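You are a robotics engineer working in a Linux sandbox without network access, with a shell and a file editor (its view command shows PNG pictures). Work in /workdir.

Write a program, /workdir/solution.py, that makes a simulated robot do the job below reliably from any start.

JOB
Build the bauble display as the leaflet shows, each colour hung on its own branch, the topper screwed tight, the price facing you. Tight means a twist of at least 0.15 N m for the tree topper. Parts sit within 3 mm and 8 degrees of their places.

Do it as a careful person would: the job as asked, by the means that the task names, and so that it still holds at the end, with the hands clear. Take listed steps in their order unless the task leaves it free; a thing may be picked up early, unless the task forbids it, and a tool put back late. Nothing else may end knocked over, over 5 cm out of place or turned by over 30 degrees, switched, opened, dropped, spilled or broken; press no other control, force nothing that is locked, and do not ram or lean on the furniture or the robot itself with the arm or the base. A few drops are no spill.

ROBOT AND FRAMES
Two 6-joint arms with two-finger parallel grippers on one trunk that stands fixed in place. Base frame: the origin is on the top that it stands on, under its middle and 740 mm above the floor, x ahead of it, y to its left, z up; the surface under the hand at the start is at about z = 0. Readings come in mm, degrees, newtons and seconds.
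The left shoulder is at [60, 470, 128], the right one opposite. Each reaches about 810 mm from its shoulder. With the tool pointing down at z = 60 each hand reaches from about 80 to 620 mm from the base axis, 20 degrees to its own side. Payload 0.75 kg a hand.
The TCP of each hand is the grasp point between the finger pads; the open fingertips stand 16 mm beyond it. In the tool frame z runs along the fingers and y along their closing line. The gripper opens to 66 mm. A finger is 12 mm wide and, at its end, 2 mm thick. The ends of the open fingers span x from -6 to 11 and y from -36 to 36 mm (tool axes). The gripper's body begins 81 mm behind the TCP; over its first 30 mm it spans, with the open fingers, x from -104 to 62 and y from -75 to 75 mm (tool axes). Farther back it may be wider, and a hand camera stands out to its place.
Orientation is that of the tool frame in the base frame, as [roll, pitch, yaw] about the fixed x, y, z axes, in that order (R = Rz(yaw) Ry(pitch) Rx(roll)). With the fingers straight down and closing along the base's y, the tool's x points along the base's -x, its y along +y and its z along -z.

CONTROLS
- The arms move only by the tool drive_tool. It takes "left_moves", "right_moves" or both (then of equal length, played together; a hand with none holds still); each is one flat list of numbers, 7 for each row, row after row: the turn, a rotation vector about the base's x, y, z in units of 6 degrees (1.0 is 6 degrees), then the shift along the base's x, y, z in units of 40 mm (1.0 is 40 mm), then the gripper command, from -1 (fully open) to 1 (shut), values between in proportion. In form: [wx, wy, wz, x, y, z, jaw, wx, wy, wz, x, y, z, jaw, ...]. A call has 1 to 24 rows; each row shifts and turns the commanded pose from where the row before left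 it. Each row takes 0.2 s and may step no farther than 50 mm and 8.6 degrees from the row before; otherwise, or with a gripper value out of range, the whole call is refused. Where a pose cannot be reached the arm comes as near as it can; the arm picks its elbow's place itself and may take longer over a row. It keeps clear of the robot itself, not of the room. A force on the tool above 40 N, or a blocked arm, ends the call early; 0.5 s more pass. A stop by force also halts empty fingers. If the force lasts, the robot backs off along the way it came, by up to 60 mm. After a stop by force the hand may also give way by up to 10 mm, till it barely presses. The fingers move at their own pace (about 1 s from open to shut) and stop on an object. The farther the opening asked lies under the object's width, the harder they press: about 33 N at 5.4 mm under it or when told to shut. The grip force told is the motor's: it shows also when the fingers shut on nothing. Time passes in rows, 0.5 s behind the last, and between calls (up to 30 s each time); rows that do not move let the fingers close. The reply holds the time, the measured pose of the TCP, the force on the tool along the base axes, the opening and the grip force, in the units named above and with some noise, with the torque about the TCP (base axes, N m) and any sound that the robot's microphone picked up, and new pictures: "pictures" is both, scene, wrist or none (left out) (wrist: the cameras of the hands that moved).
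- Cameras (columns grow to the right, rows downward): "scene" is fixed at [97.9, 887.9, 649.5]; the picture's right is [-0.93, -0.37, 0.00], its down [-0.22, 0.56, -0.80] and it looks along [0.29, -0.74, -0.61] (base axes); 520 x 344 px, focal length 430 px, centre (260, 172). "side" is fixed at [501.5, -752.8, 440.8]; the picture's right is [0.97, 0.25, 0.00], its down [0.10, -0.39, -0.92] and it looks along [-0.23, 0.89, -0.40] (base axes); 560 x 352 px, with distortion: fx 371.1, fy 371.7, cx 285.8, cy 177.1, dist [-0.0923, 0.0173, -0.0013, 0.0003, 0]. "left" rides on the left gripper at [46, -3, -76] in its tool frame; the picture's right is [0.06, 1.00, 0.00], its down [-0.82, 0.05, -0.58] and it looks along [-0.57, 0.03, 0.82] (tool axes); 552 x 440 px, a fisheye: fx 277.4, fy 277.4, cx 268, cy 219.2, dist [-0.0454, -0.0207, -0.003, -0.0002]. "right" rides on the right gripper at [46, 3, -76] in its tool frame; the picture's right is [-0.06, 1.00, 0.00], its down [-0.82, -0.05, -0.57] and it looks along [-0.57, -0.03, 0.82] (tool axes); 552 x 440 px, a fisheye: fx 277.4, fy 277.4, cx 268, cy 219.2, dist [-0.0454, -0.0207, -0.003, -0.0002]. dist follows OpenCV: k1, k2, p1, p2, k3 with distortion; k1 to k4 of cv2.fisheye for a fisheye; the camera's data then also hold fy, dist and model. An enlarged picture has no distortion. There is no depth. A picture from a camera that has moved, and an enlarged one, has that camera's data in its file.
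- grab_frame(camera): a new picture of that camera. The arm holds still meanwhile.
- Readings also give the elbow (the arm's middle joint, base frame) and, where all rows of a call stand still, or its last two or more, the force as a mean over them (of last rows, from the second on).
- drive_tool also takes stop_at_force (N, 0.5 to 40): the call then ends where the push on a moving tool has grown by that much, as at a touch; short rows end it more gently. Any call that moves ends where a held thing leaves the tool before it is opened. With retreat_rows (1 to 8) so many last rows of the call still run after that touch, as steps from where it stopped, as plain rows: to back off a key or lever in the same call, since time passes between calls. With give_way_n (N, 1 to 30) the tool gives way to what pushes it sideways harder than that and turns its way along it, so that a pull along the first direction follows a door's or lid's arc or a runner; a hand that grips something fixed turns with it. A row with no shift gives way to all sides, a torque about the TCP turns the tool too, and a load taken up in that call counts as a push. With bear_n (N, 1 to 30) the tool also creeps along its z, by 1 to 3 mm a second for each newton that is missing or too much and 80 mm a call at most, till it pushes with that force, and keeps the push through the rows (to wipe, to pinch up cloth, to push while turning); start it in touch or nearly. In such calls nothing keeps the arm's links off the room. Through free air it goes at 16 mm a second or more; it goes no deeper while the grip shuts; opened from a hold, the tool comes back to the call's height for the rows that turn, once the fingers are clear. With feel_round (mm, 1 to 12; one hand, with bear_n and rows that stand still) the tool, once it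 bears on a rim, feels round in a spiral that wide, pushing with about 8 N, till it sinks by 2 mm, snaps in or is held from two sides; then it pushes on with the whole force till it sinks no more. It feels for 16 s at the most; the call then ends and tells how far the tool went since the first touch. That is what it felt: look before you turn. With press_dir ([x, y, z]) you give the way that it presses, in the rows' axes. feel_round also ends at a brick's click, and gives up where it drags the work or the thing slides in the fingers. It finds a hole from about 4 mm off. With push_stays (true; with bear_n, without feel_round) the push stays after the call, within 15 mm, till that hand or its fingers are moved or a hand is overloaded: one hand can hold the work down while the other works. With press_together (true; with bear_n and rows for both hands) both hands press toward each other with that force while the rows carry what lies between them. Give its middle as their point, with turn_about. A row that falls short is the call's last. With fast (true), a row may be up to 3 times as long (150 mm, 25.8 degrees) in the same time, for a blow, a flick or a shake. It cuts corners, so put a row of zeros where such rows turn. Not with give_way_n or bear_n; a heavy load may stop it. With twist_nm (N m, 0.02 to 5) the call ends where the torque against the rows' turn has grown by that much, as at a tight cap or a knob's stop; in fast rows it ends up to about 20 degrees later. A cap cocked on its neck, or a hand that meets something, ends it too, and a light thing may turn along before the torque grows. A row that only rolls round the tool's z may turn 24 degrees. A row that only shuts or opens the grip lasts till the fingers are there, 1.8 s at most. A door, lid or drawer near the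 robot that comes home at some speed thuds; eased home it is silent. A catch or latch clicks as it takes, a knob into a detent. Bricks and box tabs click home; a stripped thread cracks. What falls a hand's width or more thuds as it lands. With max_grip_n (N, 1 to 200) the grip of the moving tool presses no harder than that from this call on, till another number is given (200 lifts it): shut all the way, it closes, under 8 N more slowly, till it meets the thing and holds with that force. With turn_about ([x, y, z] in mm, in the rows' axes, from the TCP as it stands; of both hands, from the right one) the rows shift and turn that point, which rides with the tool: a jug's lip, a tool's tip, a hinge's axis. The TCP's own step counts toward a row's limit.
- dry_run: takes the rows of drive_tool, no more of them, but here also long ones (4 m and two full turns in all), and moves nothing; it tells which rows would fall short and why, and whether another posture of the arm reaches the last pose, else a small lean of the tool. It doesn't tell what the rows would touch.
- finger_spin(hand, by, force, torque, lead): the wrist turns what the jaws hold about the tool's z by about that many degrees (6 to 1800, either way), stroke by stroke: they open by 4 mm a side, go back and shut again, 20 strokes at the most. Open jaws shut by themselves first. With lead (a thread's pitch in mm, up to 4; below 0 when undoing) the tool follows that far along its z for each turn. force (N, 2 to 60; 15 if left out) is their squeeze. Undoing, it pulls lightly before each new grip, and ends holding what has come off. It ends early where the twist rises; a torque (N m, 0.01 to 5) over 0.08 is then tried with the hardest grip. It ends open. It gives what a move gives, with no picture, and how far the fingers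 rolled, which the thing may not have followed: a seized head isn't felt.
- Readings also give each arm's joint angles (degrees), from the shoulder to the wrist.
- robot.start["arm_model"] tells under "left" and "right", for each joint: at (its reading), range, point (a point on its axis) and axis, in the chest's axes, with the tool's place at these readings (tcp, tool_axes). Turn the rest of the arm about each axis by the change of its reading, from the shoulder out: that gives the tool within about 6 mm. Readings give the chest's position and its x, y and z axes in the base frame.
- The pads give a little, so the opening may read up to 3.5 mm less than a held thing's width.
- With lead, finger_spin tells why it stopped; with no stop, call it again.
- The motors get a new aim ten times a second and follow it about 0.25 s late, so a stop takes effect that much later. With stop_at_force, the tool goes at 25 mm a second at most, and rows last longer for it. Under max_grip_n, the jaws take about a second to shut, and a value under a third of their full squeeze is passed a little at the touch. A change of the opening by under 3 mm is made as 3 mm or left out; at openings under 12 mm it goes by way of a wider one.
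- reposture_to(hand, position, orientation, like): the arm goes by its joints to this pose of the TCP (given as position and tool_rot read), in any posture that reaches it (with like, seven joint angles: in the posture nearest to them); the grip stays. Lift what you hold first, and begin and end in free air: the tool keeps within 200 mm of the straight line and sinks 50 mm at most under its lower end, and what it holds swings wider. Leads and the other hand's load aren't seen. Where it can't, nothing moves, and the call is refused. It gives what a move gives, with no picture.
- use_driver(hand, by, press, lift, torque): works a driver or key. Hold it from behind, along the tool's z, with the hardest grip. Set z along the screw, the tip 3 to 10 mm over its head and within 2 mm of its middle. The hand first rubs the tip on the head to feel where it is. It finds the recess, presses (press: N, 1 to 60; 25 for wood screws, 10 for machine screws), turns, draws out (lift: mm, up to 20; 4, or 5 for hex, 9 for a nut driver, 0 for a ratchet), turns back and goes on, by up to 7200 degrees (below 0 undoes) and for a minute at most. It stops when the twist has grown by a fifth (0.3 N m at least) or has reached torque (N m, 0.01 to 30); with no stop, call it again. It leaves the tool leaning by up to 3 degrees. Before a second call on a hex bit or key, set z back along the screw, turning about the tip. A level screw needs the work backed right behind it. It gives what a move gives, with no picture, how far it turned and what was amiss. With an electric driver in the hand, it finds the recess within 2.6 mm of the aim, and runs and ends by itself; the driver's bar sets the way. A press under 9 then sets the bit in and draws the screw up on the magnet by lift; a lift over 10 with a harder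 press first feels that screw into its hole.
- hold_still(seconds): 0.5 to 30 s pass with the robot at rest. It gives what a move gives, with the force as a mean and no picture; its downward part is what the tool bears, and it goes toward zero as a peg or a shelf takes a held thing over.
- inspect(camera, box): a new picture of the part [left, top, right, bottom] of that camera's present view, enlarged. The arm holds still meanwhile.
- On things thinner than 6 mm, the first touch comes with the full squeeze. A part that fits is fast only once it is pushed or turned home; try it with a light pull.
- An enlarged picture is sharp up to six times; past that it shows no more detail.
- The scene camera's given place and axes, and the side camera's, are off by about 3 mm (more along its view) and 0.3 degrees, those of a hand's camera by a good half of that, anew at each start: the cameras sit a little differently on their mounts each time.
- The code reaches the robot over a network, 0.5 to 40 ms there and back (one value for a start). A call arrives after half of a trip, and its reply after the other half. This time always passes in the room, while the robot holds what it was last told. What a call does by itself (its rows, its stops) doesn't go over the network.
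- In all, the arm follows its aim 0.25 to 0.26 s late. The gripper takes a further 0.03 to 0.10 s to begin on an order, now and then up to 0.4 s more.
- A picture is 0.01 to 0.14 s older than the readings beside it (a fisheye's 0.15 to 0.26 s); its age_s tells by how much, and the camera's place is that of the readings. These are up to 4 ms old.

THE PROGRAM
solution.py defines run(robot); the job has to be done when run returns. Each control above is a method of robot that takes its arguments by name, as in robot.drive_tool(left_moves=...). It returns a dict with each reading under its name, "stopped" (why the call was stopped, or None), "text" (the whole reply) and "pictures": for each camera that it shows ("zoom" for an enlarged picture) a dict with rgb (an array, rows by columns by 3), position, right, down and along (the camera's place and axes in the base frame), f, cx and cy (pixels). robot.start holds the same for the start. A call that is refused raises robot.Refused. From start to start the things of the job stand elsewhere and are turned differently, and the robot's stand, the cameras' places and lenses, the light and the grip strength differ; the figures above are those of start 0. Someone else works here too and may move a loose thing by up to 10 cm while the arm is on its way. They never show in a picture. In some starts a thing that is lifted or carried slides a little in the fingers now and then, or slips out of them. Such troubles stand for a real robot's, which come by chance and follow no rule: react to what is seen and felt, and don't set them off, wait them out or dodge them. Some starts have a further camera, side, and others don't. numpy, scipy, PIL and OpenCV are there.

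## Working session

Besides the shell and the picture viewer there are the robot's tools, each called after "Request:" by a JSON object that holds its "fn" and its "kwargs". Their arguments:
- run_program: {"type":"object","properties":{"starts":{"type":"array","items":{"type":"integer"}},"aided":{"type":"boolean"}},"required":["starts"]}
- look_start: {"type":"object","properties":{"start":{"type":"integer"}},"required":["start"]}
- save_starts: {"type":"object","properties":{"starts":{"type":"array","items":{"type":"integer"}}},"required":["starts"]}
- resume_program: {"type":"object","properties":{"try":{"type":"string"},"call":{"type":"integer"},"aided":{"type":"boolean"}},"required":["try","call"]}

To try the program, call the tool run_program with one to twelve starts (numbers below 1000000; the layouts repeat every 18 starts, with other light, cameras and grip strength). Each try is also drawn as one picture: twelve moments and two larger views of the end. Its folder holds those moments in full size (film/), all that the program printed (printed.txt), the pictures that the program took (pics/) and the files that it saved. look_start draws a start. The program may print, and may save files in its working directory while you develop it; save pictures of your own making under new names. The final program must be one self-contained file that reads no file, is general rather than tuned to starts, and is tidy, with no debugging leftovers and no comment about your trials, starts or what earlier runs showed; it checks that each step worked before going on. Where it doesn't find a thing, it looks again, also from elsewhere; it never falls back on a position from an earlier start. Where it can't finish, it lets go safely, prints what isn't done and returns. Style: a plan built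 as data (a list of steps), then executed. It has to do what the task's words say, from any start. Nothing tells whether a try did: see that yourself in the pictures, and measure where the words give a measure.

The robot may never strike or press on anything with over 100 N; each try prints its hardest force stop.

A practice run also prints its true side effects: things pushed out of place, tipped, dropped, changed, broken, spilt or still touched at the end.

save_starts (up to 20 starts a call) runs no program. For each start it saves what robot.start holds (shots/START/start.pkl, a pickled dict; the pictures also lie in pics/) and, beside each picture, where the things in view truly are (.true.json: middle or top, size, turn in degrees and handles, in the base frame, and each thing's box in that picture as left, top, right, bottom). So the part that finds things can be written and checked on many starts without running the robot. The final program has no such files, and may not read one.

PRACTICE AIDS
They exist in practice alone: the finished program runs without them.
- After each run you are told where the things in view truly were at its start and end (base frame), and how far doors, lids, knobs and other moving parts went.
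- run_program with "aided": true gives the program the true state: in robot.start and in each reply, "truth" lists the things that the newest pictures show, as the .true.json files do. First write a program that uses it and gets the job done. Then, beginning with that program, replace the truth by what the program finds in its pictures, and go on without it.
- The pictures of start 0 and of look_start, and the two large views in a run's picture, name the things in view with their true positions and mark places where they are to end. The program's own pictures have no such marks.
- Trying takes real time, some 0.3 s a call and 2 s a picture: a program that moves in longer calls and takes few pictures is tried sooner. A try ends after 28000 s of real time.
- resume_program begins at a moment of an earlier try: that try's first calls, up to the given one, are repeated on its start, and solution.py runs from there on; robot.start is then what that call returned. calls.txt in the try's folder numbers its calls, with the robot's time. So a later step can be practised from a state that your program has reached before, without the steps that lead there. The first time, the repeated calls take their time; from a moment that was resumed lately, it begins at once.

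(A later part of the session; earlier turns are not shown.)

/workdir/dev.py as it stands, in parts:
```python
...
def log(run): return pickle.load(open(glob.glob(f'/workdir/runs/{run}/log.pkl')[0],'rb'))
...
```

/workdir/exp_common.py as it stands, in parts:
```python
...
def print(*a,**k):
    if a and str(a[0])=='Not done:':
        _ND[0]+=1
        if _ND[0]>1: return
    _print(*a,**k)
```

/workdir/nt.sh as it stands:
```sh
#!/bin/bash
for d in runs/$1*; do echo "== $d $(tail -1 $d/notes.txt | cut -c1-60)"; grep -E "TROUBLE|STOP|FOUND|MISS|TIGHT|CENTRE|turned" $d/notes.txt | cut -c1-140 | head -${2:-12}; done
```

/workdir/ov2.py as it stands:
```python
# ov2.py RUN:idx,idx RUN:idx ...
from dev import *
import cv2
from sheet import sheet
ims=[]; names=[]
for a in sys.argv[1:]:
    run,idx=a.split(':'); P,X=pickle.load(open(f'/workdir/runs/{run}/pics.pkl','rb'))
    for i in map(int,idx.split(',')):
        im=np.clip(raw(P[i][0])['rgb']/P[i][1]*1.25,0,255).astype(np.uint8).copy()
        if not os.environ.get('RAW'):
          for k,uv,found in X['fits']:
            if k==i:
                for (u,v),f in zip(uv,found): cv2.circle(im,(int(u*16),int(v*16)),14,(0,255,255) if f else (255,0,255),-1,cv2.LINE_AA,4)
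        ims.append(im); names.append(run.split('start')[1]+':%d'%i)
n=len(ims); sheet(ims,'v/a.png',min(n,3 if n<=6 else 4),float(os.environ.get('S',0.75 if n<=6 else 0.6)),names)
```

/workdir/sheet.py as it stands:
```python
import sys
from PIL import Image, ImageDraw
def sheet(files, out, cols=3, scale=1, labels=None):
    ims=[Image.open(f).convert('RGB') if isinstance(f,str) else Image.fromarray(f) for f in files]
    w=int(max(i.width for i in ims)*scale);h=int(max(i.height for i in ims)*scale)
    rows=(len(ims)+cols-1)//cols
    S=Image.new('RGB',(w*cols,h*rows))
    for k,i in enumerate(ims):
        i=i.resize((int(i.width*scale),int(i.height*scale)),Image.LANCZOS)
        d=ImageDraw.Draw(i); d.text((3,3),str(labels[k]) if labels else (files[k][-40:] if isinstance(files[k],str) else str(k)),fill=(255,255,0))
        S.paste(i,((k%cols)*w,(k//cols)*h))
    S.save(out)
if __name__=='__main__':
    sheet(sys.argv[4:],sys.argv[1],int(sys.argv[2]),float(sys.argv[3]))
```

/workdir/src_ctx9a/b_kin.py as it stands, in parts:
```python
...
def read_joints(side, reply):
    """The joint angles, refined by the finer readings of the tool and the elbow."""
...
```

Request:
{"fn": "run_program", "kwargs": {"starts": [1801,1912,2023,2133,2248,2357,2454,2564,2676,2786,2895,3009]}}

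```text
start 1801: the program ran to its end; ended at 1851 s after 1274 calls; force stops 0; side effects: none; picture: runs/040_start1801/film.png
truly, at the start (base frame, mm): marble base middle [353.0, 125.0, 141.0], turned -95.0 degrees; long sleeve middle [452.0, 104.0, 38.0], turned -83.0 degrees; longest branch middle [301.0, -233.0, 7.0], turned -12.0 degrees; hooked bauble middle [240.0, 464.0, 47.0], turned -93.0 degrees; hooked bauble middle [296.0, 400.0, 47.0], turned -93.0 degrees; hooked bauble middle [292.0, 341.0, 47.0], turned -93.0 degrees; hooked bauble middle [419.0, 453.0, 47.0], turned -93.0 degrees; short sleeve middle [229.0, 150.0, 18.0], turned -89.0 degrees; long branch middle [335.0, -149.0, 7.0], turned 1.0 degrees; hooked bauble middle [232.0, 344.0, 47.0], turned -93.0 degrees; hooked bauble middle [359.0, 457.0, 47.0], turned -93.0 degrees; short sleeve middle [239.0, 206.0, 18.0], turned -96.0 degrees; short branch middle [398.0, -97.0, 7.0], turned 4.0 degrees; hooked bauble middle [299.0, 460.0, 47.0], turned -93.0 degrees; hooked bauble middle [352.0, 337.0, 47.0], turned -93.0 degrees; short sleeve middle [252.0, 250.0, 18.0], turned -108.0 degrees
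truly, at the end (base frame, mm): marble base middle [354.0, 125.0, 141.0], turned -96.0 degrees; long sleeve middle [354.0, 125.0, 68.0], turned 8.0 degrees; longest branch middle [354.0, 126.0, 112.0], turned 84.0 degrees; hooked bauble middle [348.0, 60.0, 78.0], turned -3.0 degrees; hooked bauble middle [361.0, 190.0, 78.0], turned -6.0 degrees; hooked bauble middle [342.0, 4.0, 78.0], turned -6.0 degrees; hooked bauble middle [367.0, 247.0, 78.0], turned -6.0 degrees; short sleeve middle [354.0, 126.0, 237.0], turned -36.0 degrees; long branch middle [354.0, 125.0, 162.0], turned 172.0 degrees; hooked bauble middle [257.0, 139.0, 128.0], turned -98.0 degrees; hooked bauble middle [451.0, 112.0, 128.0], turned -98.0 degrees; short sleeve middle [354.0, 126.0, 187.0], turned -117.0 degrees; short branch middle [354.0, 125.0, 212.0], turned 81.0 degrees; hooked bauble middle [365.0, 198.0, 178.0], turned -9.0 degrees; hooked bauble middle [343.0, 52.0, 178.0], turned -8.0 degrees; short sleeve middle [354.0, 125.0, 137.0], turned -127.0 degrees

start 1912: the program ran to its end; ended at 1784 s after 1221 calls; force stops 0; side effects: none; picture: runs/040_start1912/film.png
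truly, at the start (base frame, mm): marble base middle [418.0, 134.0, 141.0], turned -90.0 degrees; long sleeve middle [474.0, -37.0, 38.0], turned -120.0 degrees; longest branch middle [393.0, -240.0, 7.0], turned 2.0 degrees; hooked bauble middle [227.0, 456.0, 47.0], turned -88.0 degrees; hooked bauble middle [289.0, 398.0, 47.0], turned -88.0 degrees; hooked bauble middle [290.0, 338.0, 47.0], turned -88.0 degrees; hooked bauble middle [407.0, 461.0, 47.0], turned -88.0 degrees; short sleeve middle [152.0, 158.0, 18.0], turned -86.0 degrees; long branch middle [354.0, -176.0, 7.0], turned 6.0 degrees; hooked bauble middle [230.0, 336.0, 47.0], turned -88.0 degrees; hooked bauble middle [347.0, 460.0, 47.0], turned -88.0 degrees; short sleeve middle [289.0, 200.0, 18.0], turned -78.0 degrees; short branch middle [378.0, -109.0, 7.0], turned -5.0 degrees; hooked bauble middle [287.0, 458.0, 47.0], turned -88.0 degrees; hooked bauble middle [350.0, 340.0, 47.0], turned -88.0 degrees; short sleeve middle [405.0, 260.0, 18.0], turned -63.0 degrees
truly, at the end (base frame, mm): marble base middle [421.0, 135.0, 141.0], turned -93.0 degrees; long sleeve middle [421.0, 136.0, 68.0], turned -106.0 degrees; longest branch middle [421.0, 136.0, 112.0], turned 88.0 degrees; hooked bauble middle [423.0, 200.0, 78.0], turned -2.0 degrees; hooked bauble middle [418.0, 71.0, 78.0], turned -5.0 degrees; hooked bauble middle [426.0, 258.0, 78.0], turned -3.0 degrees; hooked bauble middle [416.0, 13.0, 78.0], turned -2.0 degrees; short sleeve middle [421.0, 136.0, 137.0], turned 83.0 degrees; long branch middle [421.0, 136.0, 162.0], turned 177.0 degrees; hooked bauble middle [323.0, 141.0, 128.0], turned -93.0 degrees; hooked bauble middle [518.0, 130.0, 128.0], turned -94.0 degrees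; short sleeve middle [421.0, 135.0, 187.0], turned -144.0 degrees; short branch middle [421.0, 135.0, 212.0], turned -94.0 degrees; hooked bauble middle [426.0, 209.0, 178.0], turned -4.0 degrees; hooked bauble middle [416.0, 62.0, 178.0], turned -4.0 degrees; short sleeve middle [421.0, 136.0, 237.0], turned -121.0 degrees

start 2023: the program ran to its end; ended at 1204 s after 925 calls; force stops 0; side effects: none; picture: runs/040_start2023/film.png
truly, at the start (base frame, mm): marble base middle [366.0, 107.0, 141.0], turned -83.0 degrees; long sleeve middle [471.0, 45.0, 38.0], turned -118.0 degrees; longest branch middle [288.0, -220.0, 7.0], turned 3.0 degrees; hooked bauble middle [267.0, 468.0, 47.0], turned -91.0 degrees; hooked bauble middle [326.0, 407.0, 47.0], turned -91.0 degrees; hooked bauble middle [326.0, 347.0, 47.0], turned -91.0 degrees; hooked bauble middle [447.0, 465.0, 47.0], turned -91.0 degrees; short sleeve middle [371.0, 212.0, 18.0], turned -80.0 degrees; long branch middle [345.0, -169.0, 7.0], turned 2.0 degrees; hooked bauble middle [266.0, 348.0, 47.0], turned -91.0 degrees; hooked bauble middle [387.0, 466.0, 47.0], turned -91.0 degrees; short sleeve middle [246.0, 165.0, 18.0], turned -61.0 degrees; short branch middle [341.0, -111.0, 7.0], turned 3.0 degrees; hooked bauble middle [327.0, 467.0, 47.0], turned -91.0 degrees; hooked bauble middle [386.0, 346.0, 47.0], turned -91.0 degrees; short sleeve middle [193.0, 140.0, 18.0], turned -120.0 degrees
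truly, at the end (base frame, mm): marble base middle [369.0, 109.0, 141.0], turned -86.0 degrees; long sleeve middle [369.0, 109.0, 68.0], turned -24.0 degrees; longest branch middle [369.0, 109.0, 112.0], turned 90.0 degrees; hooked bauble middle [267.0, 468.0, 47.0], turned -91.0 degrees; hooked bauble middle [326.0, 407.0, 47.0], turned -91.0 degrees; hooked bauble middle [325.0, 347.0, 47.0], turned -91.0 degrees; hooked bauble middle [447.0, 465.0, 47.0], turned -91.0 degrees; short sleeve middle [371.0, 212.0, 18.0], turned -80.0 degrees; long branch middle [173.0, -201.0, 7.0], turned 80.0 degrees; hooked bauble middle [265.0, 348.0, 47.0], turned -91.0 degrees; hooked bauble middle [387.0, 466.0, 47.0], turned -91.0 degrees; short sleeve middle [246.0, 165.0, 18.0], turned -61.0 degrees; short branch middle [341.0, -111.0, 7.0], turned 3.0 degrees; hooked bauble middle [327.0, 467.0, 47.0], turned -91.0 degrees; hooked bauble middle [385.0, 346.0, 47.0], turned -91.0 degrees; short sleeve middle [369.0, 109.0, 137.0], turned -130.0 degrees
slide on the long branch, crosswise: the long branch does not go onto the stud
slide on the long branch, crosswise: the long branch does not go onto the stud
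slide on the long branch, crosswise: the long branch does not go onto the stud
slide on the long branch, crosswise: the long branch does not go onto the stud
slide on the long branch, crosswise: the long branch does not go onto the stud
slide on the long branch, crosswise: the long branch does not go onto the stud
Stopped: it has gone wrong too often
Not done: slide on the long branch, crosswise

start 2133: the program ran to its end; ended at 2142 s after 1442 calls; force stops 0; side effects: none; picture: runs/040_start2133/film.png
truly, at the start (base frame, mm): marble base middle [356.0, 136.0, 141.0], turned -94.0 degrees; long sleeve middle [446.0, -6.0, 38.0], turned -89.0 degrees; longest branch middle [407.0, -261.0, 7.0], turned 5.0 degrees; hooked bauble middle [278.0, 467.0, 47.0], turned -94.0 degrees; hooked bauble middle [333.0, 403.0, 47.0], turned -94.0 degrees; hooked bauble middle [328.0, 343.0, 47.0], turned -94.0 degrees; hooked bauble middle [457.0, 453.0, 47.0], turned -94.0 degrees; short sleeve middle [194.0, 213.0, 18.0], turned -110.0 degrees; long branch middle [315.0, -177.0, 7.0], turned -10.0 degrees; hooked bauble middle [269.0, 348.0, 47.0], turned -94.0 degrees; hooked bauble middle [398.0, 458.0, 47.0], turned -94.0 degrees; short sleeve middle [192.0, 168.0, 18.0], turned -110.0 degrees; short branch middle [360.0, -91.0, 7.0], turned 1.0 degrees; hooked bauble middle [338.0, 463.0, 47.0], turned -94.0 degrees; hooked bauble middle [388.0, 338.0, 47.0], turned -94.0 degrees; short sleeve middle [287.0, 267.0, 18.0], turned -86.0 degrees
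truly, at the end (base frame, mm): marble base middle [354.0, 138.0, 141.0], turned -97.0 degrees; long sleeve middle [354.0, 137.0, 68.0], turned -86.0 degrees; longest branch middle [354.0, 138.0, 112.0], turned 81.0 degrees; hooked bauble middle [364.0, 201.0, 78.0], turned -9.0 degrees; hooked bauble middle [344.0, 73.0, 78.0], turned -6.0 degrees; hooked bauble middle [372.0, 258.0, 78.0], turned -8.0 degrees; hooked bauble middle [335.0, 17.0, 78.0], turned -9.0 degrees; short sleeve middle [354.0, 137.0, 137.0], turned -62.0 degrees; long branch middle [354.0, 137.0, 162.0], turned 171.0 degrees; hooked bauble middle [451.0, 122.0, 128.0], turned -99.0 degrees; hooked bauble middle [257.0, 153.0, 128.0], turned -98.0 degrees; short sleeve middle [354.0, 138.0, 237.0], turned 173.0 degrees; short branch middle [354.0, 138.0, 212.0], turned -100.0 degrees; hooked bauble middle [341.0, 64.0, 178.0], turned -10.0 degrees; hooked bauble middle [367.0, 209.0, 178.0], turned -10.0 degrees; short sleeve middle [354.0, 138.0, 187.0], turned -145.0 degrees
hang a gold bauble on the long branch, 98 mm from the post: the gold bauble has slipped out of the left hand
hang a gold bauble on the long branch, 98 mm from the post: the long branch is not where it was

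start 2248: the program ran to its end; ended at 1885 s after 1294 calls; force stops 0; side effects: none; picture: runs/040_start2248/film.png
truly, at the start (base frame, mm): marble base middle [375.0, 151.0, 141.0], turned -128.0 degrees; long sleeve middle [446.0, -4.0, 38.0], turned -103.0 degrees; longest branch middle [383.0, -237.0, 7.0], turned -7.0 degrees; hooked bauble middle [228.0, 487.0, 47.0], turned -97.0 degrees; hooked bauble middle [280.0, 420.0, 47.0], turned -97.0 degrees; hooked bauble middle [272.0, 360.0, 47.0], turned -97.0 degrees; hooked bauble middle [407.0, 464.0, 47.0], turned -97.0 degrees; short sleeve middle [224.0, 257.0, 18.0], turned -110.0 degrees; long branch middle [372.0, -169.0, 7.0], turned -5.0 degrees; hooked bauble middle [213.0, 368.0, 47.0], turned -97.0 degrees; hooked bauble middle [347.0, 472.0, 47.0], turned -97.0 degrees; short sleeve middle [360.0, 276.0, 18.0], turned -94.0 degrees; short branch middle [345.0, -109.0, 7.0], turned 1.0 degrees; hooked bauble middle [288.0, 479.0, 47.0], turned -97.0 degrees; hooked bauble middle [332.0, 353.0, 47.0], turned -97.0 degrees; short sleeve middle [216.0, 139.0, 18.0], turned -65.0 degrees
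truly, at the end (base frame, mm): marble base middle [361.0, 144.0, 141.0], turned -115.0 degrees; long sleeve middle [361.0, 144.0, 68.0], turned 150.0 degrees; longest branch middle [361.0, 144.0, 112.0], turned -112.0 degrees; hooked bauble middle [386.0, 204.0, 78.0], turned -22.0 degrees; hooked bauble middle [337.0, 84.0, 78.0], turned -22.0 degrees; hooked bauble middle [407.0, 256.0, 78.0], turned -22.0 degrees; hooked bauble middle [316.0, 30.0, 78.0], turned -22.0 degrees; short sleeve middle [362.0, 144.0, 137.0], turned 119.0 degrees; long branch middle [361.0, 144.0, 162.0], turned 154.0 degrees; hooked bauble middle [450.0, 101.0, 128.0], turned -115.0 degrees; hooked bauble middle [272.0, 186.0, 128.0], turned -115.0 degrees; short sleeve middle [361.0, 144.0, 187.0], turned -172.0 degrees; short branch middle [361.0, 144.0, 212.0], turned 63.0 degrees; hooked bauble middle [394.0, 209.0, 178.0], turned -27.0 degrees; hooked bauble middle [328.0, 77.0, 178.0], turned -26.0 degrees; short sleeve middle [361.0, 144.0, 237.0], turned -112.0 degrees

start 2357: the program ran to its end; ended at 1806 s after 1220 calls; force stops 0; side effects: none; picture: runs/040_start2357/film.png
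truly, at the start (base frame, mm): marble base middle [386.0, 141.0, 141.0], turned -93.0 degrees; long sleeve middle [489.0, 15.0, 38.0], turned -98.0 degrees; longest branch middle [384.0, -253.0, 7.0], turned -8.0 degrees; hooked bauble middle [229.0, 456.0, 47.0], turned -81.0 degrees; hooked bauble middle [298.0, 406.0, 47.0], turned -81.0 degrees; hooked bauble middle [307.0, 347.0, 47.0], turned -81.0 degrees; hooked bauble middle [407.0, 484.0, 47.0], turned -81.0 degrees; short sleeve middle [187.0, 199.0, 18.0], turned -76.0 degrees; long branch middle [297.0, -154.0, 7.0], turned -5.0 degrees; hooked bauble middle [248.0, 337.0, 47.0], turned -81.0 degrees; hooked bauble middle [347.0, 475.0, 47.0], turned -81.0 degrees; short sleeve middle [268.0, 192.0, 18.0], turned -124.0 degrees; short branch middle [354.0, -105.0, 7.0], turned 0.0 degrees; hooked bauble middle [288.0, 465.0, 47.0], turned -81.0 degrees; hooked bauble middle [367.0, 356.0, 47.0], turned -81.0 degrees; short sleeve middle [254.0, 268.0, 18.0], turned -68.0 degrees
truly, at the end (base frame, mm): marble base middle [386.0, 142.0, 141.0], turned -94.0 degrees; long sleeve middle [386.0, 142.0, 68.0], turned 161.0 degrees; longest branch middle [386.0, 142.0, 112.0], turned -94.0 degrees; hooked bauble middle [391.0, 206.0, 78.0], turned -4.0 degrees; hooked bauble middle [381.0, 76.0, 78.0], turned -4.0 degrees; hooked bauble middle [395.0, 263.0, 78.0], turned -5.0 degrees; hooked bauble middle [377.0, 19.0, 78.0], turned -4.0 degrees; short sleeve middle [386.0, 142.0, 187.0], turned -134.0 degrees; long branch middle [386.0, 142.0, 162.0], turned 175.0 degrees; hooked bauble middle [484.0, 133.0, 128.0], turned -94.0 degrees; hooked bauble middle [289.0, 150.0, 128.0], turned -94.0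 degrees; short sleeve middle [386.0, 142.0, 237.0], turned 176.0 degrees; short branch middle [386.0, 142.0, 212.0], turned -97.0 degrees; hooked bauble middle [378.0, 67.0, 178.0], turned -6.0 degrees; hooked bauble middle [395.0, 216.0, 178.0], turned -6.0 degrees; short sleeve middle [386.0, 142.0, 137.0], turned -95.0 degrees

start 2454: the program ran to its end; ended at 1992 s after 1354 calls; force stops 0; side effects: none; picture: runs/040_start2454/film.png
truly, at the start (base frame, mm): marble base middle [402.0, 157.0, 141.0], turned -81.0 degrees; long sleeve middle [486.0, 24.0, 38.0], turned -92.0 degrees; longest branch middle [389.0, -252.0, 7.0], turned 4.0 degrees; hooked bauble middle [246.0, 486.0, 47.0], turned -95.0 degrees; hooked bauble middle [300.0, 421.0, 47.0], turned -95.0 degrees; hooked bauble middle [295.0, 361.0, 47.0], turned -95.0 degrees; hooked bauble middle [425.0, 469.0, 47.0], turned -95.0 degrees; short sleeve middle [189.0, 267.0, 18.0], turned -98.0 degrees; long branch middle [282.0, -151.0, 7.0], turned -3.0 degrees; hooked bauble middle [235.0, 367.0, 47.0], turned -95.0 degrees; hooked bauble middle [366.0, 475.0, 47.0], turned -95.0 degrees; short sleeve middle [262.0, 287.0, 18.0], turned -95.0 degrees; short branch middle [365.0, -105.0, 7.0], turned 0.0 degrees; hooked bauble middle [306.0, 480.0, 47.0], turned -95.0 degrees; hooked bauble middle [354.0, 355.0, 47.0], turned -95.0 degrees; short sleeve middle [214.0, 170.0, 18.0], turned -93.0 degrees
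truly, at the end (base frame, mm): marble base middle [402.0, 157.0, 141.0], turned -81.0 degrees; long sleeve middle [402.0, 157.0, 68.0], turned -94.0 degrees; longest branch middle [402.0, 157.0, 112.0], turned 100.0 degrees; hooked bauble middle [391.0, 220.0, 78.0], turned 10.0 degrees; hooked bauble middle [413.0, 93.0, 78.0], turned 10.0 degrees; hooked bauble middle [381.0, 276.0, 78.0], turned 10.0 degrees; hooked bauble middle [422.0, 36.0, 78.0], turned 10.0 degrees; short sleeve middle [402.0, 157.0, 137.0], turned 144.0 degrees; long branch middle [402.0, 157.0, 162.0], turned -170.0 degrees; hooked bauble middle [499.0, 174.0, 128.0], turned -80.0 degrees; hooked bauble middle [306.0, 139.0, 128.0], turned -80.0 degrees; short sleeve middle [402.0, 157.0, 187.0], turned 174.0 degrees; short branch middle [402.0, 157.0, 212.0], turned 100.0 degrees; hooked bauble middle [389.0, 230.0, 178.0], turned 10.0 degrees; hooked bauble middle [415.0, 83.0, 178.0], turned 8.0 degrees; short sleeve middle [402.0, 157.0, 237.0], turned -144.0 degrees

start 2564: the program ran to its end; ended at 1894 s after 1293 calls; force stops 0; side effects: none; picture: runs/040_start2564/film.png
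truly, at the start (base frame, mm): marble base middle [395.0, 146.0, 141.0], turned -78.0 degrees; long sleeve middle [407.0, 14.0, 38.0], turned -68.0 degrees; longest branch middle [397.0, -251.0, 7.0], turned 1.0 degrees; hooked bauble middle [215.0, 469.0, 47.0], turned -93.0 degrees; hooked bauble middle [272.0, 406.0, 47.0], turned -93.0 degrees; hooked bauble middle [269.0, 346.0, 47.0], turned -93.0 degrees; hooked bauble middle [395.0, 460.0, 47.0], turned -93.0 degrees; short sleeve middle [200.0, 204.0, 18.0], turned -116.0 degrees; long branch middle [426.0, -186.0, 7.0], turned 12.0 degrees; hooked bauble middle [209.0, 349.0, 47.0], turned -93.0 degrees; hooked bauble middle [335.0, 463.0, 47.0], turned -93.0 degrees; short sleeve middle [222.0, 252.0, 18.0], turned -74.0 degrees; short branch middle [381.0, -108.0, 7.0], turned 1.0 degrees; hooked bauble middle [275.0, 466.0, 47.0], turned -93.0 degrees; hooked bauble middle [329.0, 343.0, 47.0], turned -93.0 degrees; short sleeve middle [359.0, 263.0, 18.0], turned -60.0 degrees
truly, at the end (base frame, mm): marble base middle [394.0, 147.0, 141.0], turned -80.0 degrees; long sleeve middle [394.0, 147.0, 68.0], turned -37.0 degrees; longest branch middle [394.0, 147.0, 112.0], turned 100.0 degrees; hooked bauble middle [383.0, 211.0, 78.0], turned 9.0 degrees; hooked bauble middle [405.0, 83.0, 78.0], turned 9.0 degrees; hooked bauble middle [373.0, 267.0, 78.0], turned 10.0 degrees; hooked bauble middle [414.0, 28.0, 78.0], turned 10.0 degrees; short sleeve middle [394.0, 147.0, 187.0], turned -13.0 degrees; long branch middle [394.0, 147.0, 162.0], turned -171.0 degrees; hooked bauble middle [297.0, 132.0, 128.0], turned -81.0 degrees; hooked bauble middle [490.0, 163.0, 128.0], turned -82.0 degrees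; short sleeve middle [393.0, 147.0, 137.0], turned -140.0 degrees; short branch middle [394.0, 147.0, 212.0], turned 98.0 degrees; hooked bauble middle [383.0, 221.0, 178.0], turned 7.0 degrees; hooked bauble middle [403.0, 75.0, 178.0], turned 8.0 degrees; short sleeve middle [394.0, 147.0, 237.0], turned -131.0 degrees

start 2676: the program ran to its end; ended at 1832 s after 1244 calls; force stops 0; side effects: none; picture: runs/040_start2676/film.png
truly, at the start (base frame, mm): marble base middle [406.0, 134.0, 141.0], turned -90.0 degrees; long sleeve middle [496.0, -17.0, 38.0], turned -103.0 degrees; longest branch middle [479.0, -240.0, 7.0], turned -6.0 degrees; hooked bauble middle [276.0, 478.0, 47.0], turned -97.0 degrees; hooked bauble middle [328.0, 411.0, 47.0], turned -97.0 degrees; hooked bauble middle [321.0, 351.0, 47.0], turned -97.0 degrees; hooked bauble middle [454.0, 455.0, 47.0], turned -97.0 degrees; short sleeve middle [236.0, 263.0, 18.0], turned -82.0 degrees; long branch middle [426.0, -165.0, 7.0], turned 10.0 degrees; hooked bauble middle [261.0, 359.0, 47.0], turned -97.0 degrees; hooked bauble middle [395.0, 463.0, 47.0], turned -97.0 degrees; short sleeve middle [277.0, 218.0, 18.0], turned -85.0 degrees; short branch middle [403.0, -95.0, 7.0], turned 2.0 degrees; hooked bauble middle [335.0, 470.0, 47.0], turned -97.0 degrees; hooked bauble middle [380.0, 344.0, 47.0], turned -97.0 degrees; short sleeve middle [387.0, 268.0, 18.0], turned -101.0 degrees
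truly, at the end (base frame, mm): marble base middle [408.0, 134.0, 141.0], turned -91.0 degrees; long sleeve middle [408.0, 134.0, 68.0], turned -170.0 degrees; longest branch middle [407.0, 134.0, 112.0], turned -91.0 degrees; hooked bauble middle [408.0, 199.0, 78.0], turned -1.0 degrees; hooked bauble middle [406.0, 69.0, 78.0], turned -1.0 degrees; hooked bauble middle [409.0, 255.0, 78.0], turned -1.0 degrees; hooked bauble middle [405.0, 12.0, 78.0], turned -1.0 degrees; short sleeve middle [407.0, 134.0, 137.0], turned 154.0 degrees; long branch middle [408.0, 134.0, 162.0], turned 179.0 degrees; hooked bauble middle [310.0, 135.0, 128.0], turned -90.0 degrees; hooked bauble middle [506.0, 133.0, 128.0], turned -90.0 degrees; short sleeve middle [408.0, 134.0, 187.0], turned -135.0 degrees; short branch middle [408.0, 134.0, 212.0], turned 88.0 degrees; hooked bauble middle [411.0, 208.0, 178.0], turned -2.0 degrees; hooked bauble middle [404.0, 60.0, 178.0], turned -2.0 degrees; short sleeve middle [407.0, 134.0, 237.0], turned -170.0 degrees

start 2786: the program ran to its end; ended at 1825 s after 1248 calls; force stops 0; side effects: none; picture: runs/040_start2786/film.png
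truly, at the start (base frame, mm): marble base middle [359.0, 119.0, 141.0], turned -90.0 degrees; long sleeve middle [419.0, 18.0, 38.0], turned -65.0 degrees; longest branch middle [439.0, -246.0, 7.0], turned -2.0 degrees; hooked bauble middle [259.0, 470.0, 47.0], turned -87.0 degrees; hooked bauble middle [323.0, 414.0, 47.0], turned -87.0 degrees; hooked bauble middle [326.0, 354.0, 47.0], turned -87.0 degrees; hooked bauble middle [439.0, 481.0, 47.0], turned -87.0 degrees; short sleeve middle [185.0, 202.0, 18.0], turned -129.0 degrees; long branch middle [309.0, -175.0, 7.0], turned 5.0 degrees; hooked bauble middle [267.0, 351.0, 47.0], turned -87.0 degrees; hooked bauble middle [379.0, 478.0, 47.0], turned -87.0 degrees; short sleeve middle [177.0, 125.0, 18.0], turned -90.0 degrees; short branch middle [347.0, -105.0, 7.0], turned 1.0 degrees; hooked bauble middle [319.0, 474.0, 47.0], turned -87.0 degrees; hooked bauble middle [386.0, 358.0, 47.0], turned -87.0 degrees; short sleeve middle [261.0, 257.0, 18.0], turned -127.0 degrees
truly, at the end (base frame, mm): marble base middle [365.0, 123.0, 141.0], turned -96.0 degrees; long sleeve middle [365.0, 123.0, 68.0], turned -96.0 degrees; longest branch middle [365.0, 123.0, 112.0], turned 84.0 degrees; hooked bauble middle [373.0, 188.0, 78.0], turned -6.0 degrees; hooked bauble middle [358.0, 60.0, 78.0], turned -6.0 degrees; hooked bauble middle [379.0, 243.0, 78.0], turned -6.0 degrees; hooked bauble middle [352.0, 2.0, 78.0], turned -6.0 degrees; short sleeve middle [365.0, 123.0, 187.0], turned 141.0 degrees; long branch middle [365.0, 123.0, 162.0], turned 174.0 degrees; hooked bauble middle [268.0, 133.0, 128.0], turned -97.0 degrees; hooked bauble middle [464.0, 112.0, 128.0], turned -97.0 degrees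; short sleeve middle [365.0, 123.0, 237.0], turned -137.0 degrees; short branch middle [365.0, 123.0, 212.0], turned -98.0 degrees; hooked bauble middle [355.0, 49.0, 178.0], turned -8.0 degrees; hooked bauble middle [375.0, 196.0, 178.0], turned -8.0 degrees; short sleeve middle [365.0, 123.0, 137.0], turned 157.0 degrees

start 2895: the program ran to its end; ended at 1857 s after 1272 calls; force stops 0; side effects: none; picture: runs/040_start2895/film.png
truly, at the start (base frame, mm): marble base middle [388.0, 99.0, 141.0], turned -90.0 degrees; long sleeve middle [467.0, -32.0, 38.0], turned -83.0 degrees; longest branch middle [249.0, -224.0, 7.0], turned -1.0 degrees; hooked bauble middle [232.0, 459.0, 47.0], turned -86.0 degrees; hooked bauble middle [296.0, 404.0, 47.0], turned -86.0 degrees; hooked bauble middle [301.0, 344.0, 47.0], turned -86.0 degrees; hooked bauble middle [412.0, 473.0, 47.0], turned -86.0 degrees; short sleeve middle [216.0, 167.0, 18.0], turned -93.0 degrees; long branch middle [384.0, -171.0, 7.0], turned 4.0 degrees; hooked bauble middle [241.0, 340.0, 47.0], turned -86.0 degrees; hooked bauble middle [352.0, 468.0, 47.0], turned -86.0 degrees; short sleeve middle [284.0, 228.0, 18.0], turned -53.0 degrees; short branch middle [297.0, -114.0, 7.0], turned -4.0 degrees; hooked bauble middle [292.0, 464.0, 47.0], turned -86.0 degrees; hooked bauble middle [361.0, 349.0, 47.0], turned -86.0 degrees; short sleeve middle [420.0, 210.0, 18.0], turned -60.0 degrees
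truly, at the end (base frame, mm): marble base middle [389.0, 100.0, 141.0], turned -91.0 degrees; long sleeve middle [389.0, 100.0, 68.0], turned 14.0 degrees; longest branch middle [389.0, 100.0, 112.0], turned 88.0 degrees; hooked bauble middle [391.0, 164.0, 78.0], turned -2.0 degrees; hooked bauble middle [387.0, 35.0, 78.0], turned 2.0 degrees; hooked bauble middle [393.0, 222.0, 78.0], turned -2.0 degrees; hooked bauble middle [386.0, -22.0, 78.0], turned -1.0 degrees; short sleeve middle [389.0, 100.0, 187.0], turned -165.0 degrees; long branch middle [390.0, 100.0, 162.0], turned 178.0 degrees; hooked bauble middle [292.0, 103.0, 128.0], turned -91.0 degrees; hooked bauble middle [488.0, 96.0, 128.0], turned -91.0 degrees; short sleeve middle [390.0, 100.0, 137.0], turned -108.0 degrees; short branch middle [389.0, 100.0, 212.0], turned 87.0 degrees; hooked bauble middle [386.0, 26.0, 178.0], turned -2.0 degrees; hooked bauble middle [393.0, 173.0, 178.0], turned -3.0 degrees; short sleeve middle [389.0, 99.0, 237.0], turned 20.0 degrees

start 3009: the program ran to its end; ended at 8 s after 4 calls; force stops 0; side effects: none; picture: runs/040_start3009/film.png
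truly, at the start (base frame, mm): marble base middle [390.0, 156.0, 141.0], turned -105.0 degrees; long sleeve middle [487.0, 25.0, 38.0], turned -75.0 degrees; longest branch middle [263.0, -239.0, 7.0], turned 15.0 degrees; hooked bauble middle [291.0, 451.0, 47.0], turned -91.0 degrees; hooked bauble middle [349.0, 390.0, 47.0], turned -91.0 degrees; hooked bauble middle [348.0, 330.0, 47.0], turned -91.0 degrees; hooked bauble middle [470.0, 447.0, 47.0], turned -91.0 degrees; short sleeve middle [237.0, 267.0, 18.0], turned -97.0 degrees; long branch middle [361.0, -159.0, 7.0], turned -1.0 degrees; hooked bauble middle [288.0, 331.0, 47.0], turned -91.0 degrees; hooked bauble middle [410.0, 448.0, 47.0], turned -91.0 degrees; short sleeve middle [206.0, 174.0, 18.0], turned -73.0 degrees; short branch middle [315.0, -104.0, 7.0], turned -3.0 degrees; hooked bauble middle [351.0, 450.0, 47.0], turned -91.0 degrees; hooked bauble middle [408.0, 328.0, 47.0], turned -91.0 degrees; short sleeve middle [275.0, 208.0, 18.0], turned -81.0 degrees
truly, at the end (base frame, mm): marble base middle [390.0, 156.0, 141.0], turned -105.0 degrees; long sleeve middle [487.0, 25.0, 38.0], turned -75.0 degrees; longest branch middle [263.0, -239.0, 7.0], turned 15.0 degrees; hooked bauble middle [291.0, 451.0, 47.0], turned -91.0 degrees; hooked bauble middle [349.0, 390.0, 47.0], turned -91.0 degrees; hooked bauble middle [348.0, 330.0, 47.0], turned -91.0 degrees; hooked bauble middle [470.0, 447.0, 47.0], turned -91.0 degrees; short sleeve middle [237.0, 267.0, 18.0], turned -97.0 degrees; long branch middle [361.0, -159.0, 7.0], turned -1.0 degrees; hooked bauble middle [288.0, 331.0, 47.0], turned -91.0 degrees; hooked bauble middle [410.0, 448.0, 47.0], turned -91.0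 degrees; short sleeve middle [206.0, 174.0, 18.0], turned -73.0 degrees; short branch middle [315.0, -104.0, 7.0], turned -3.0 degrees; hooked bauble middle [351.0, 450.0, 47.0], turned -91.0 degrees; hooked bauble middle [408.0, 328.0, 47.0], turned -91.0 degrees; short sleeve middle [275.0, 208.0, 18.0], turned -81.0 degrees
Stopped: a place is out of the right hand's reach
Not done: stand the price tag in the base, facing the robot
```

```bash
cd /workdir && cp -r src src_ctx9b; ./nt.sh 040 7; awk '/mark s5/{f=1} f' runs/040_start2023/notes.txt | cut -c1-130 | sed -n 8,36p
```

```text
== runs/040_start1801 1271 == mark s32
== runs/040_start1912 1218 == mark s32
== runs/040_start2023 917 match long branch pic145 sup 0.89/309 [-0.1 -1.1 -0.1 2.
249 turned [2.8 1.5 0.8 -0.1 -0.0 -7.2] 23.1
402 TROUBLE the long branch does not go onto the stud
480 TROUBLE the long branch does not go onto the stud
585 TROUBLE the long branch does not go onto the stud
688 TROUBLE the long branch does not go onto the stud
793 TROUBLE the long branch does not go onto the stud
900 TROUBLE the long branch does not go onto the stud
== runs/040_start2133 1439 == mark s32
1010 TROUBLE the gold bauble has slipped out of the left hand
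1028 MISS None
1031 FOUND gold bauble [222.3 97.5 22.2] 0.0
1075 FOUND gold bauble [391.9 468.4 22.9] 0.0
1112 FOUND gold bauble [384.2 461.8 26.9] 0.0
1157 TROUBLE the long branch is not where it was
1187 FOUND gold bauble [387.1 463.3 26.6] 0.0
== runs/040_start2248 1291 == mark s32
164 FOUND longest branch [328.2 -226.5 7.0] 0.0
243 turned [-8.9 -5.9 1.2 -0.5 -0.2 26.7] 24.2
== runs/040_start2357 1217 == mark s32
== runs/040_start2454 1351 == mark s32
== runs/040_start2564 1290 == mark s32
== runs/040_start2676 1241 == mark s32
164 FOUND longest branch [418.8 -240.3 3.8] 1.4
== runs/040_start2786 1245 == mark s32
459 FOUND shortest branch [324.2 -13.2 7.0] 0.0
== runs/040_start2895 1269 == mark s32
== runs/040_start3009 
326 match long branch pic63 sup 0.97/409 [-3.2 0.1 1.2 0.1 0.1 -0.4]
331 match long branch pic64 sup 0.97/397 [0.1 0.0 0.0 0.1 -0.1 -0.0]
336 take long branch [-0.1 0.6 0.2] 23.1
339 match long branch pic65 sup 0.95/330 [-0.3 1.0 0.1 0.3 -0.1 -0.0]
345 match long branch pic66 sup 0.90/331 [-2.4 -0.3 0.8 -0.1 -0.5 -0.0]
348 match long branch pic67 sup 0.88/324 [0.9 -0.1 -0.2 -0.1 -0.2 -0.1]
348 post pic66,67 sup 0.61/147,0.93/69 [0.2 0.6 0.1 0.0 -0.0 -0.0]
354 stud [0.5 0.8 -0.2] [-1.3 -1.3 -3.5] [2.8 -11.1 6.3]
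358 stud [-0.6 -0.4 -0.8] [-1.1 -1.6 -2.6] [3.0 -9.1 6.0]
362 match long branch pic68 sup 0.87/328 [-1.3 -0.3 0.4 -0.1 0.2 -0.0]
365 match long branch pic69 sup 0.89/321 [0.0 -0.2 -0.0 -0.2 0.0 -0.0]
365 post pic68,69 sup 0.60/145,0.98/65 [0.5 0.8 -0.1 0.0 0.0 -0.1]
368 stud [-0.6 -0.9 -0.1] [0.2 1.5 1.1] [0.3 -8.5 18.8]
372 stud [-0.4 -0.4 -0.9] [-0.4 0.4 1.0] [5.3 -14.2 11.4]
376 match long branch pic70 sup 0.87/320 [0.1 -0.2 -0.0 -0.2 0.1 -0.0]
379 match long branch pic71 sup 0.88/324 [-0.2 -0.2 0.1 -0.1 -0.1 -0.0]
379 post pic70,71 sup 0.63/148,0.92/72 [0.3 0.7 0.2 0.0 0.0 -0.0]
382 stud [0.7 -1.3 0.7] [-0.1 0.3 0.9] [0.1 -8.1 18.6]
386 stud [-0.2 0.7 1.4] [-0.5 -0.1 1.1] [6.2 -14.6 10.1]
390 match long branch pic72 sup 0.89/319 [0.1 -0.2 -0.0 -0.2 0.0 -0.0]
393 match long branch pic73 sup 0.88/322 [0.1 -0.2 -0.0 -0.2 -0.0 -0.1]
393 post pic72,73 sup 0.60/139,0.89/73 [0.6 0.9 0.0 0.0 0.1 0.0]
397 stud [0.1 0.4 -1.5] [-0.5 -0.3 0.8] [5.6 -13.5 12.0]
401 stud [0.0 -0.1 0.2] [-0.8 0.7 1.1] [3.3 -12.4 12.1]
402 TROUBLE the long branch does not go onto the stud
414 base in sup 0.17/58 [300.5 -205.5] -86.6
415 base in sup 0.86/76 [372.4 105.4] -86.4
418 view base pic76 sup 0.89/144 [0.3 -0.1 -0.3 -0.0 0.0 0.0]
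421 match long branch pic77 sup 0.87/321 [-0.0 -0.2 -0.0 -0.1 0.1 -0.1]
```

```bash
cd /workdir && python - <<'E'
from off import *
L=log('040_start3009')
for c,k,r in L: print(c,list(k),r['right_position'],read_joints('right',r),r['left_position'],read_joints('left',r))
E
```

```text
start [] [289.2, -22.7, 260.7] [ 62.8  42.7  16.9   0.2 121.4  62.7] [348.8, 285.8, 278.6] [-32.5  -2.1  82.8  -0.   99.9 -32.5]
drive_tool ['left_moves'] [289.4, -21.8, 256.7] [ 62.8  42.8  17.5   0.2 121.   62.8] [349.0, 285.5, 316.8] [-32.5  -0.1  73.   -0.  107.9 -32.5]
drive_tool ['left_moves'] [289.4, -21.7, 256.6] [ 62.8  42.8  17.5   0.2 121.   62.8] [350.1, 285.6, 276.6] [-32.5  -1.4  82.4   0.1 100.3 -32.4]
drive_tool ['right_moves'] [231.8, -280.6, 246.6] [ 52.1 -24.8 111.3  -5.5  85.6  32.2] [350.0, 285.6, 276.5] [-32.5  -1.4  82.5   0.1 100.3 -32.4]
drive_tool ['left_moves'] [231.8, -280.7, 246.6] [ 52.1 -24.9 111.4  -5.5  85.5  32.1] [230.8, 399.6, 258.4] [-23.1 -39.  118.1   0.7  91.5  -3.2]
```

```bash
cd /workdir && S=1.1 python ov2.py 040_start2023:68,69; grep -E " stud \[|take|mark" runs/040_start2023/notes.txt | cut -c1-75 | awk '{printf "%s | ", ($2=="stud")? $6" "$7" "$8 : $0} END{print ""}'
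```

```text
68 == mark ready | 82 take price tag [-0.2 0.4 0.3] 2.9 | 130 == mark s1 | 146 take long sleeve [-1.0 0.8 -1.5] 20.9 | [-0.3 0.2 -9.9] | 173 == mark s2 | 188 take longest branch [-1.8 -1.6 0.4] 23.1 | 215 take longest branch [0.5 0.3 -0.8] 23.1 | [-0.0 -1.4 -9.4] | 239 == mark s3 | 257 == mark s4 | 271 take short sleeve [-0.9 -0.3 0.5] 20.5 | [0.3 -0.3 -13.0] | 294 == mark s5 | 309 take long branch [-0.1 -0.2 0.4] 23.3 | 336 take long branch [-0.1 0.6 0.2] 23.1 | [-1.3 -1.3 -3.5] | [-1.1 -1.6 -2.6] | [0.2 1.5 1.1] | [-0.4 0.4 1.0] | [-0.1 0.3 0.9] | [-0.5 -0.1 1.1] | [-0.5 -0.3 0.8] | [-0.8 0.7 1.1] | [-0.2 -0.3 0.5] | [-1.5 -0.6 0.4] | [-0.8 -0.1 0.7] | [-0.3 0.4 0.7] | [-1.4 0.4 0.8] | [-1.8 -0.4 0.5] | [-0.6 -0.3 0.8] | [-0.5 0.2 0.9] | 521 take long branch [-0.1 0.5 0.6] 23.1 | [-1.5 0.8 0.9] | [0.9 1.2 0.8] | [-1.4 1.3 0.9] | [-1.7 1.3 0.9] | [-0.0 0.8 1.0] | [-0.7 0.4 1.0] | [-2.0 0.7 0.6] | [-0.8 -0.5 0.7] | 625 take long branch [-0.7 1.5 -1.1] 23.3 | [-1.7 1.5 0.8] | [-0.5 0.1 0.6] | [-1.3 -0.1 1.3] | [-1.1 0.2 1.2] | [-1.5 0.3 0.8] | [-0.5 0.2 0.6] | [-0.7 -0.2 0.9] | [-1.8 -0.2 0.8] | 730 take long branch [-0.1 0.8 -1.4] 23.1 | [-0.3 0.5 0.9] | [-0.5 -0.2 1.0] | [-0.6 0.6 1.0] | [0.5 -0.2 0.7] | [-2.3 0.8 0.9] | [-0.9 0.8 1.0] | [-1.1 1.0 1.3] | [-0.8 1.0 1.0] | 833 take long branch [-0.3 1.9 -0.3] 23.3 | [-0.9 0.3 0.8] | [-1.3 -0.2 0.9] | [-1.3 0.8 1.2] | [-0.6 -0.2 1.1] | [-1.2 -0.1 0.8] | [-0.5 0.7 0.8] | [0.5 1.7 0.2] | [-0.9 -0.4 0.1] | 
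```

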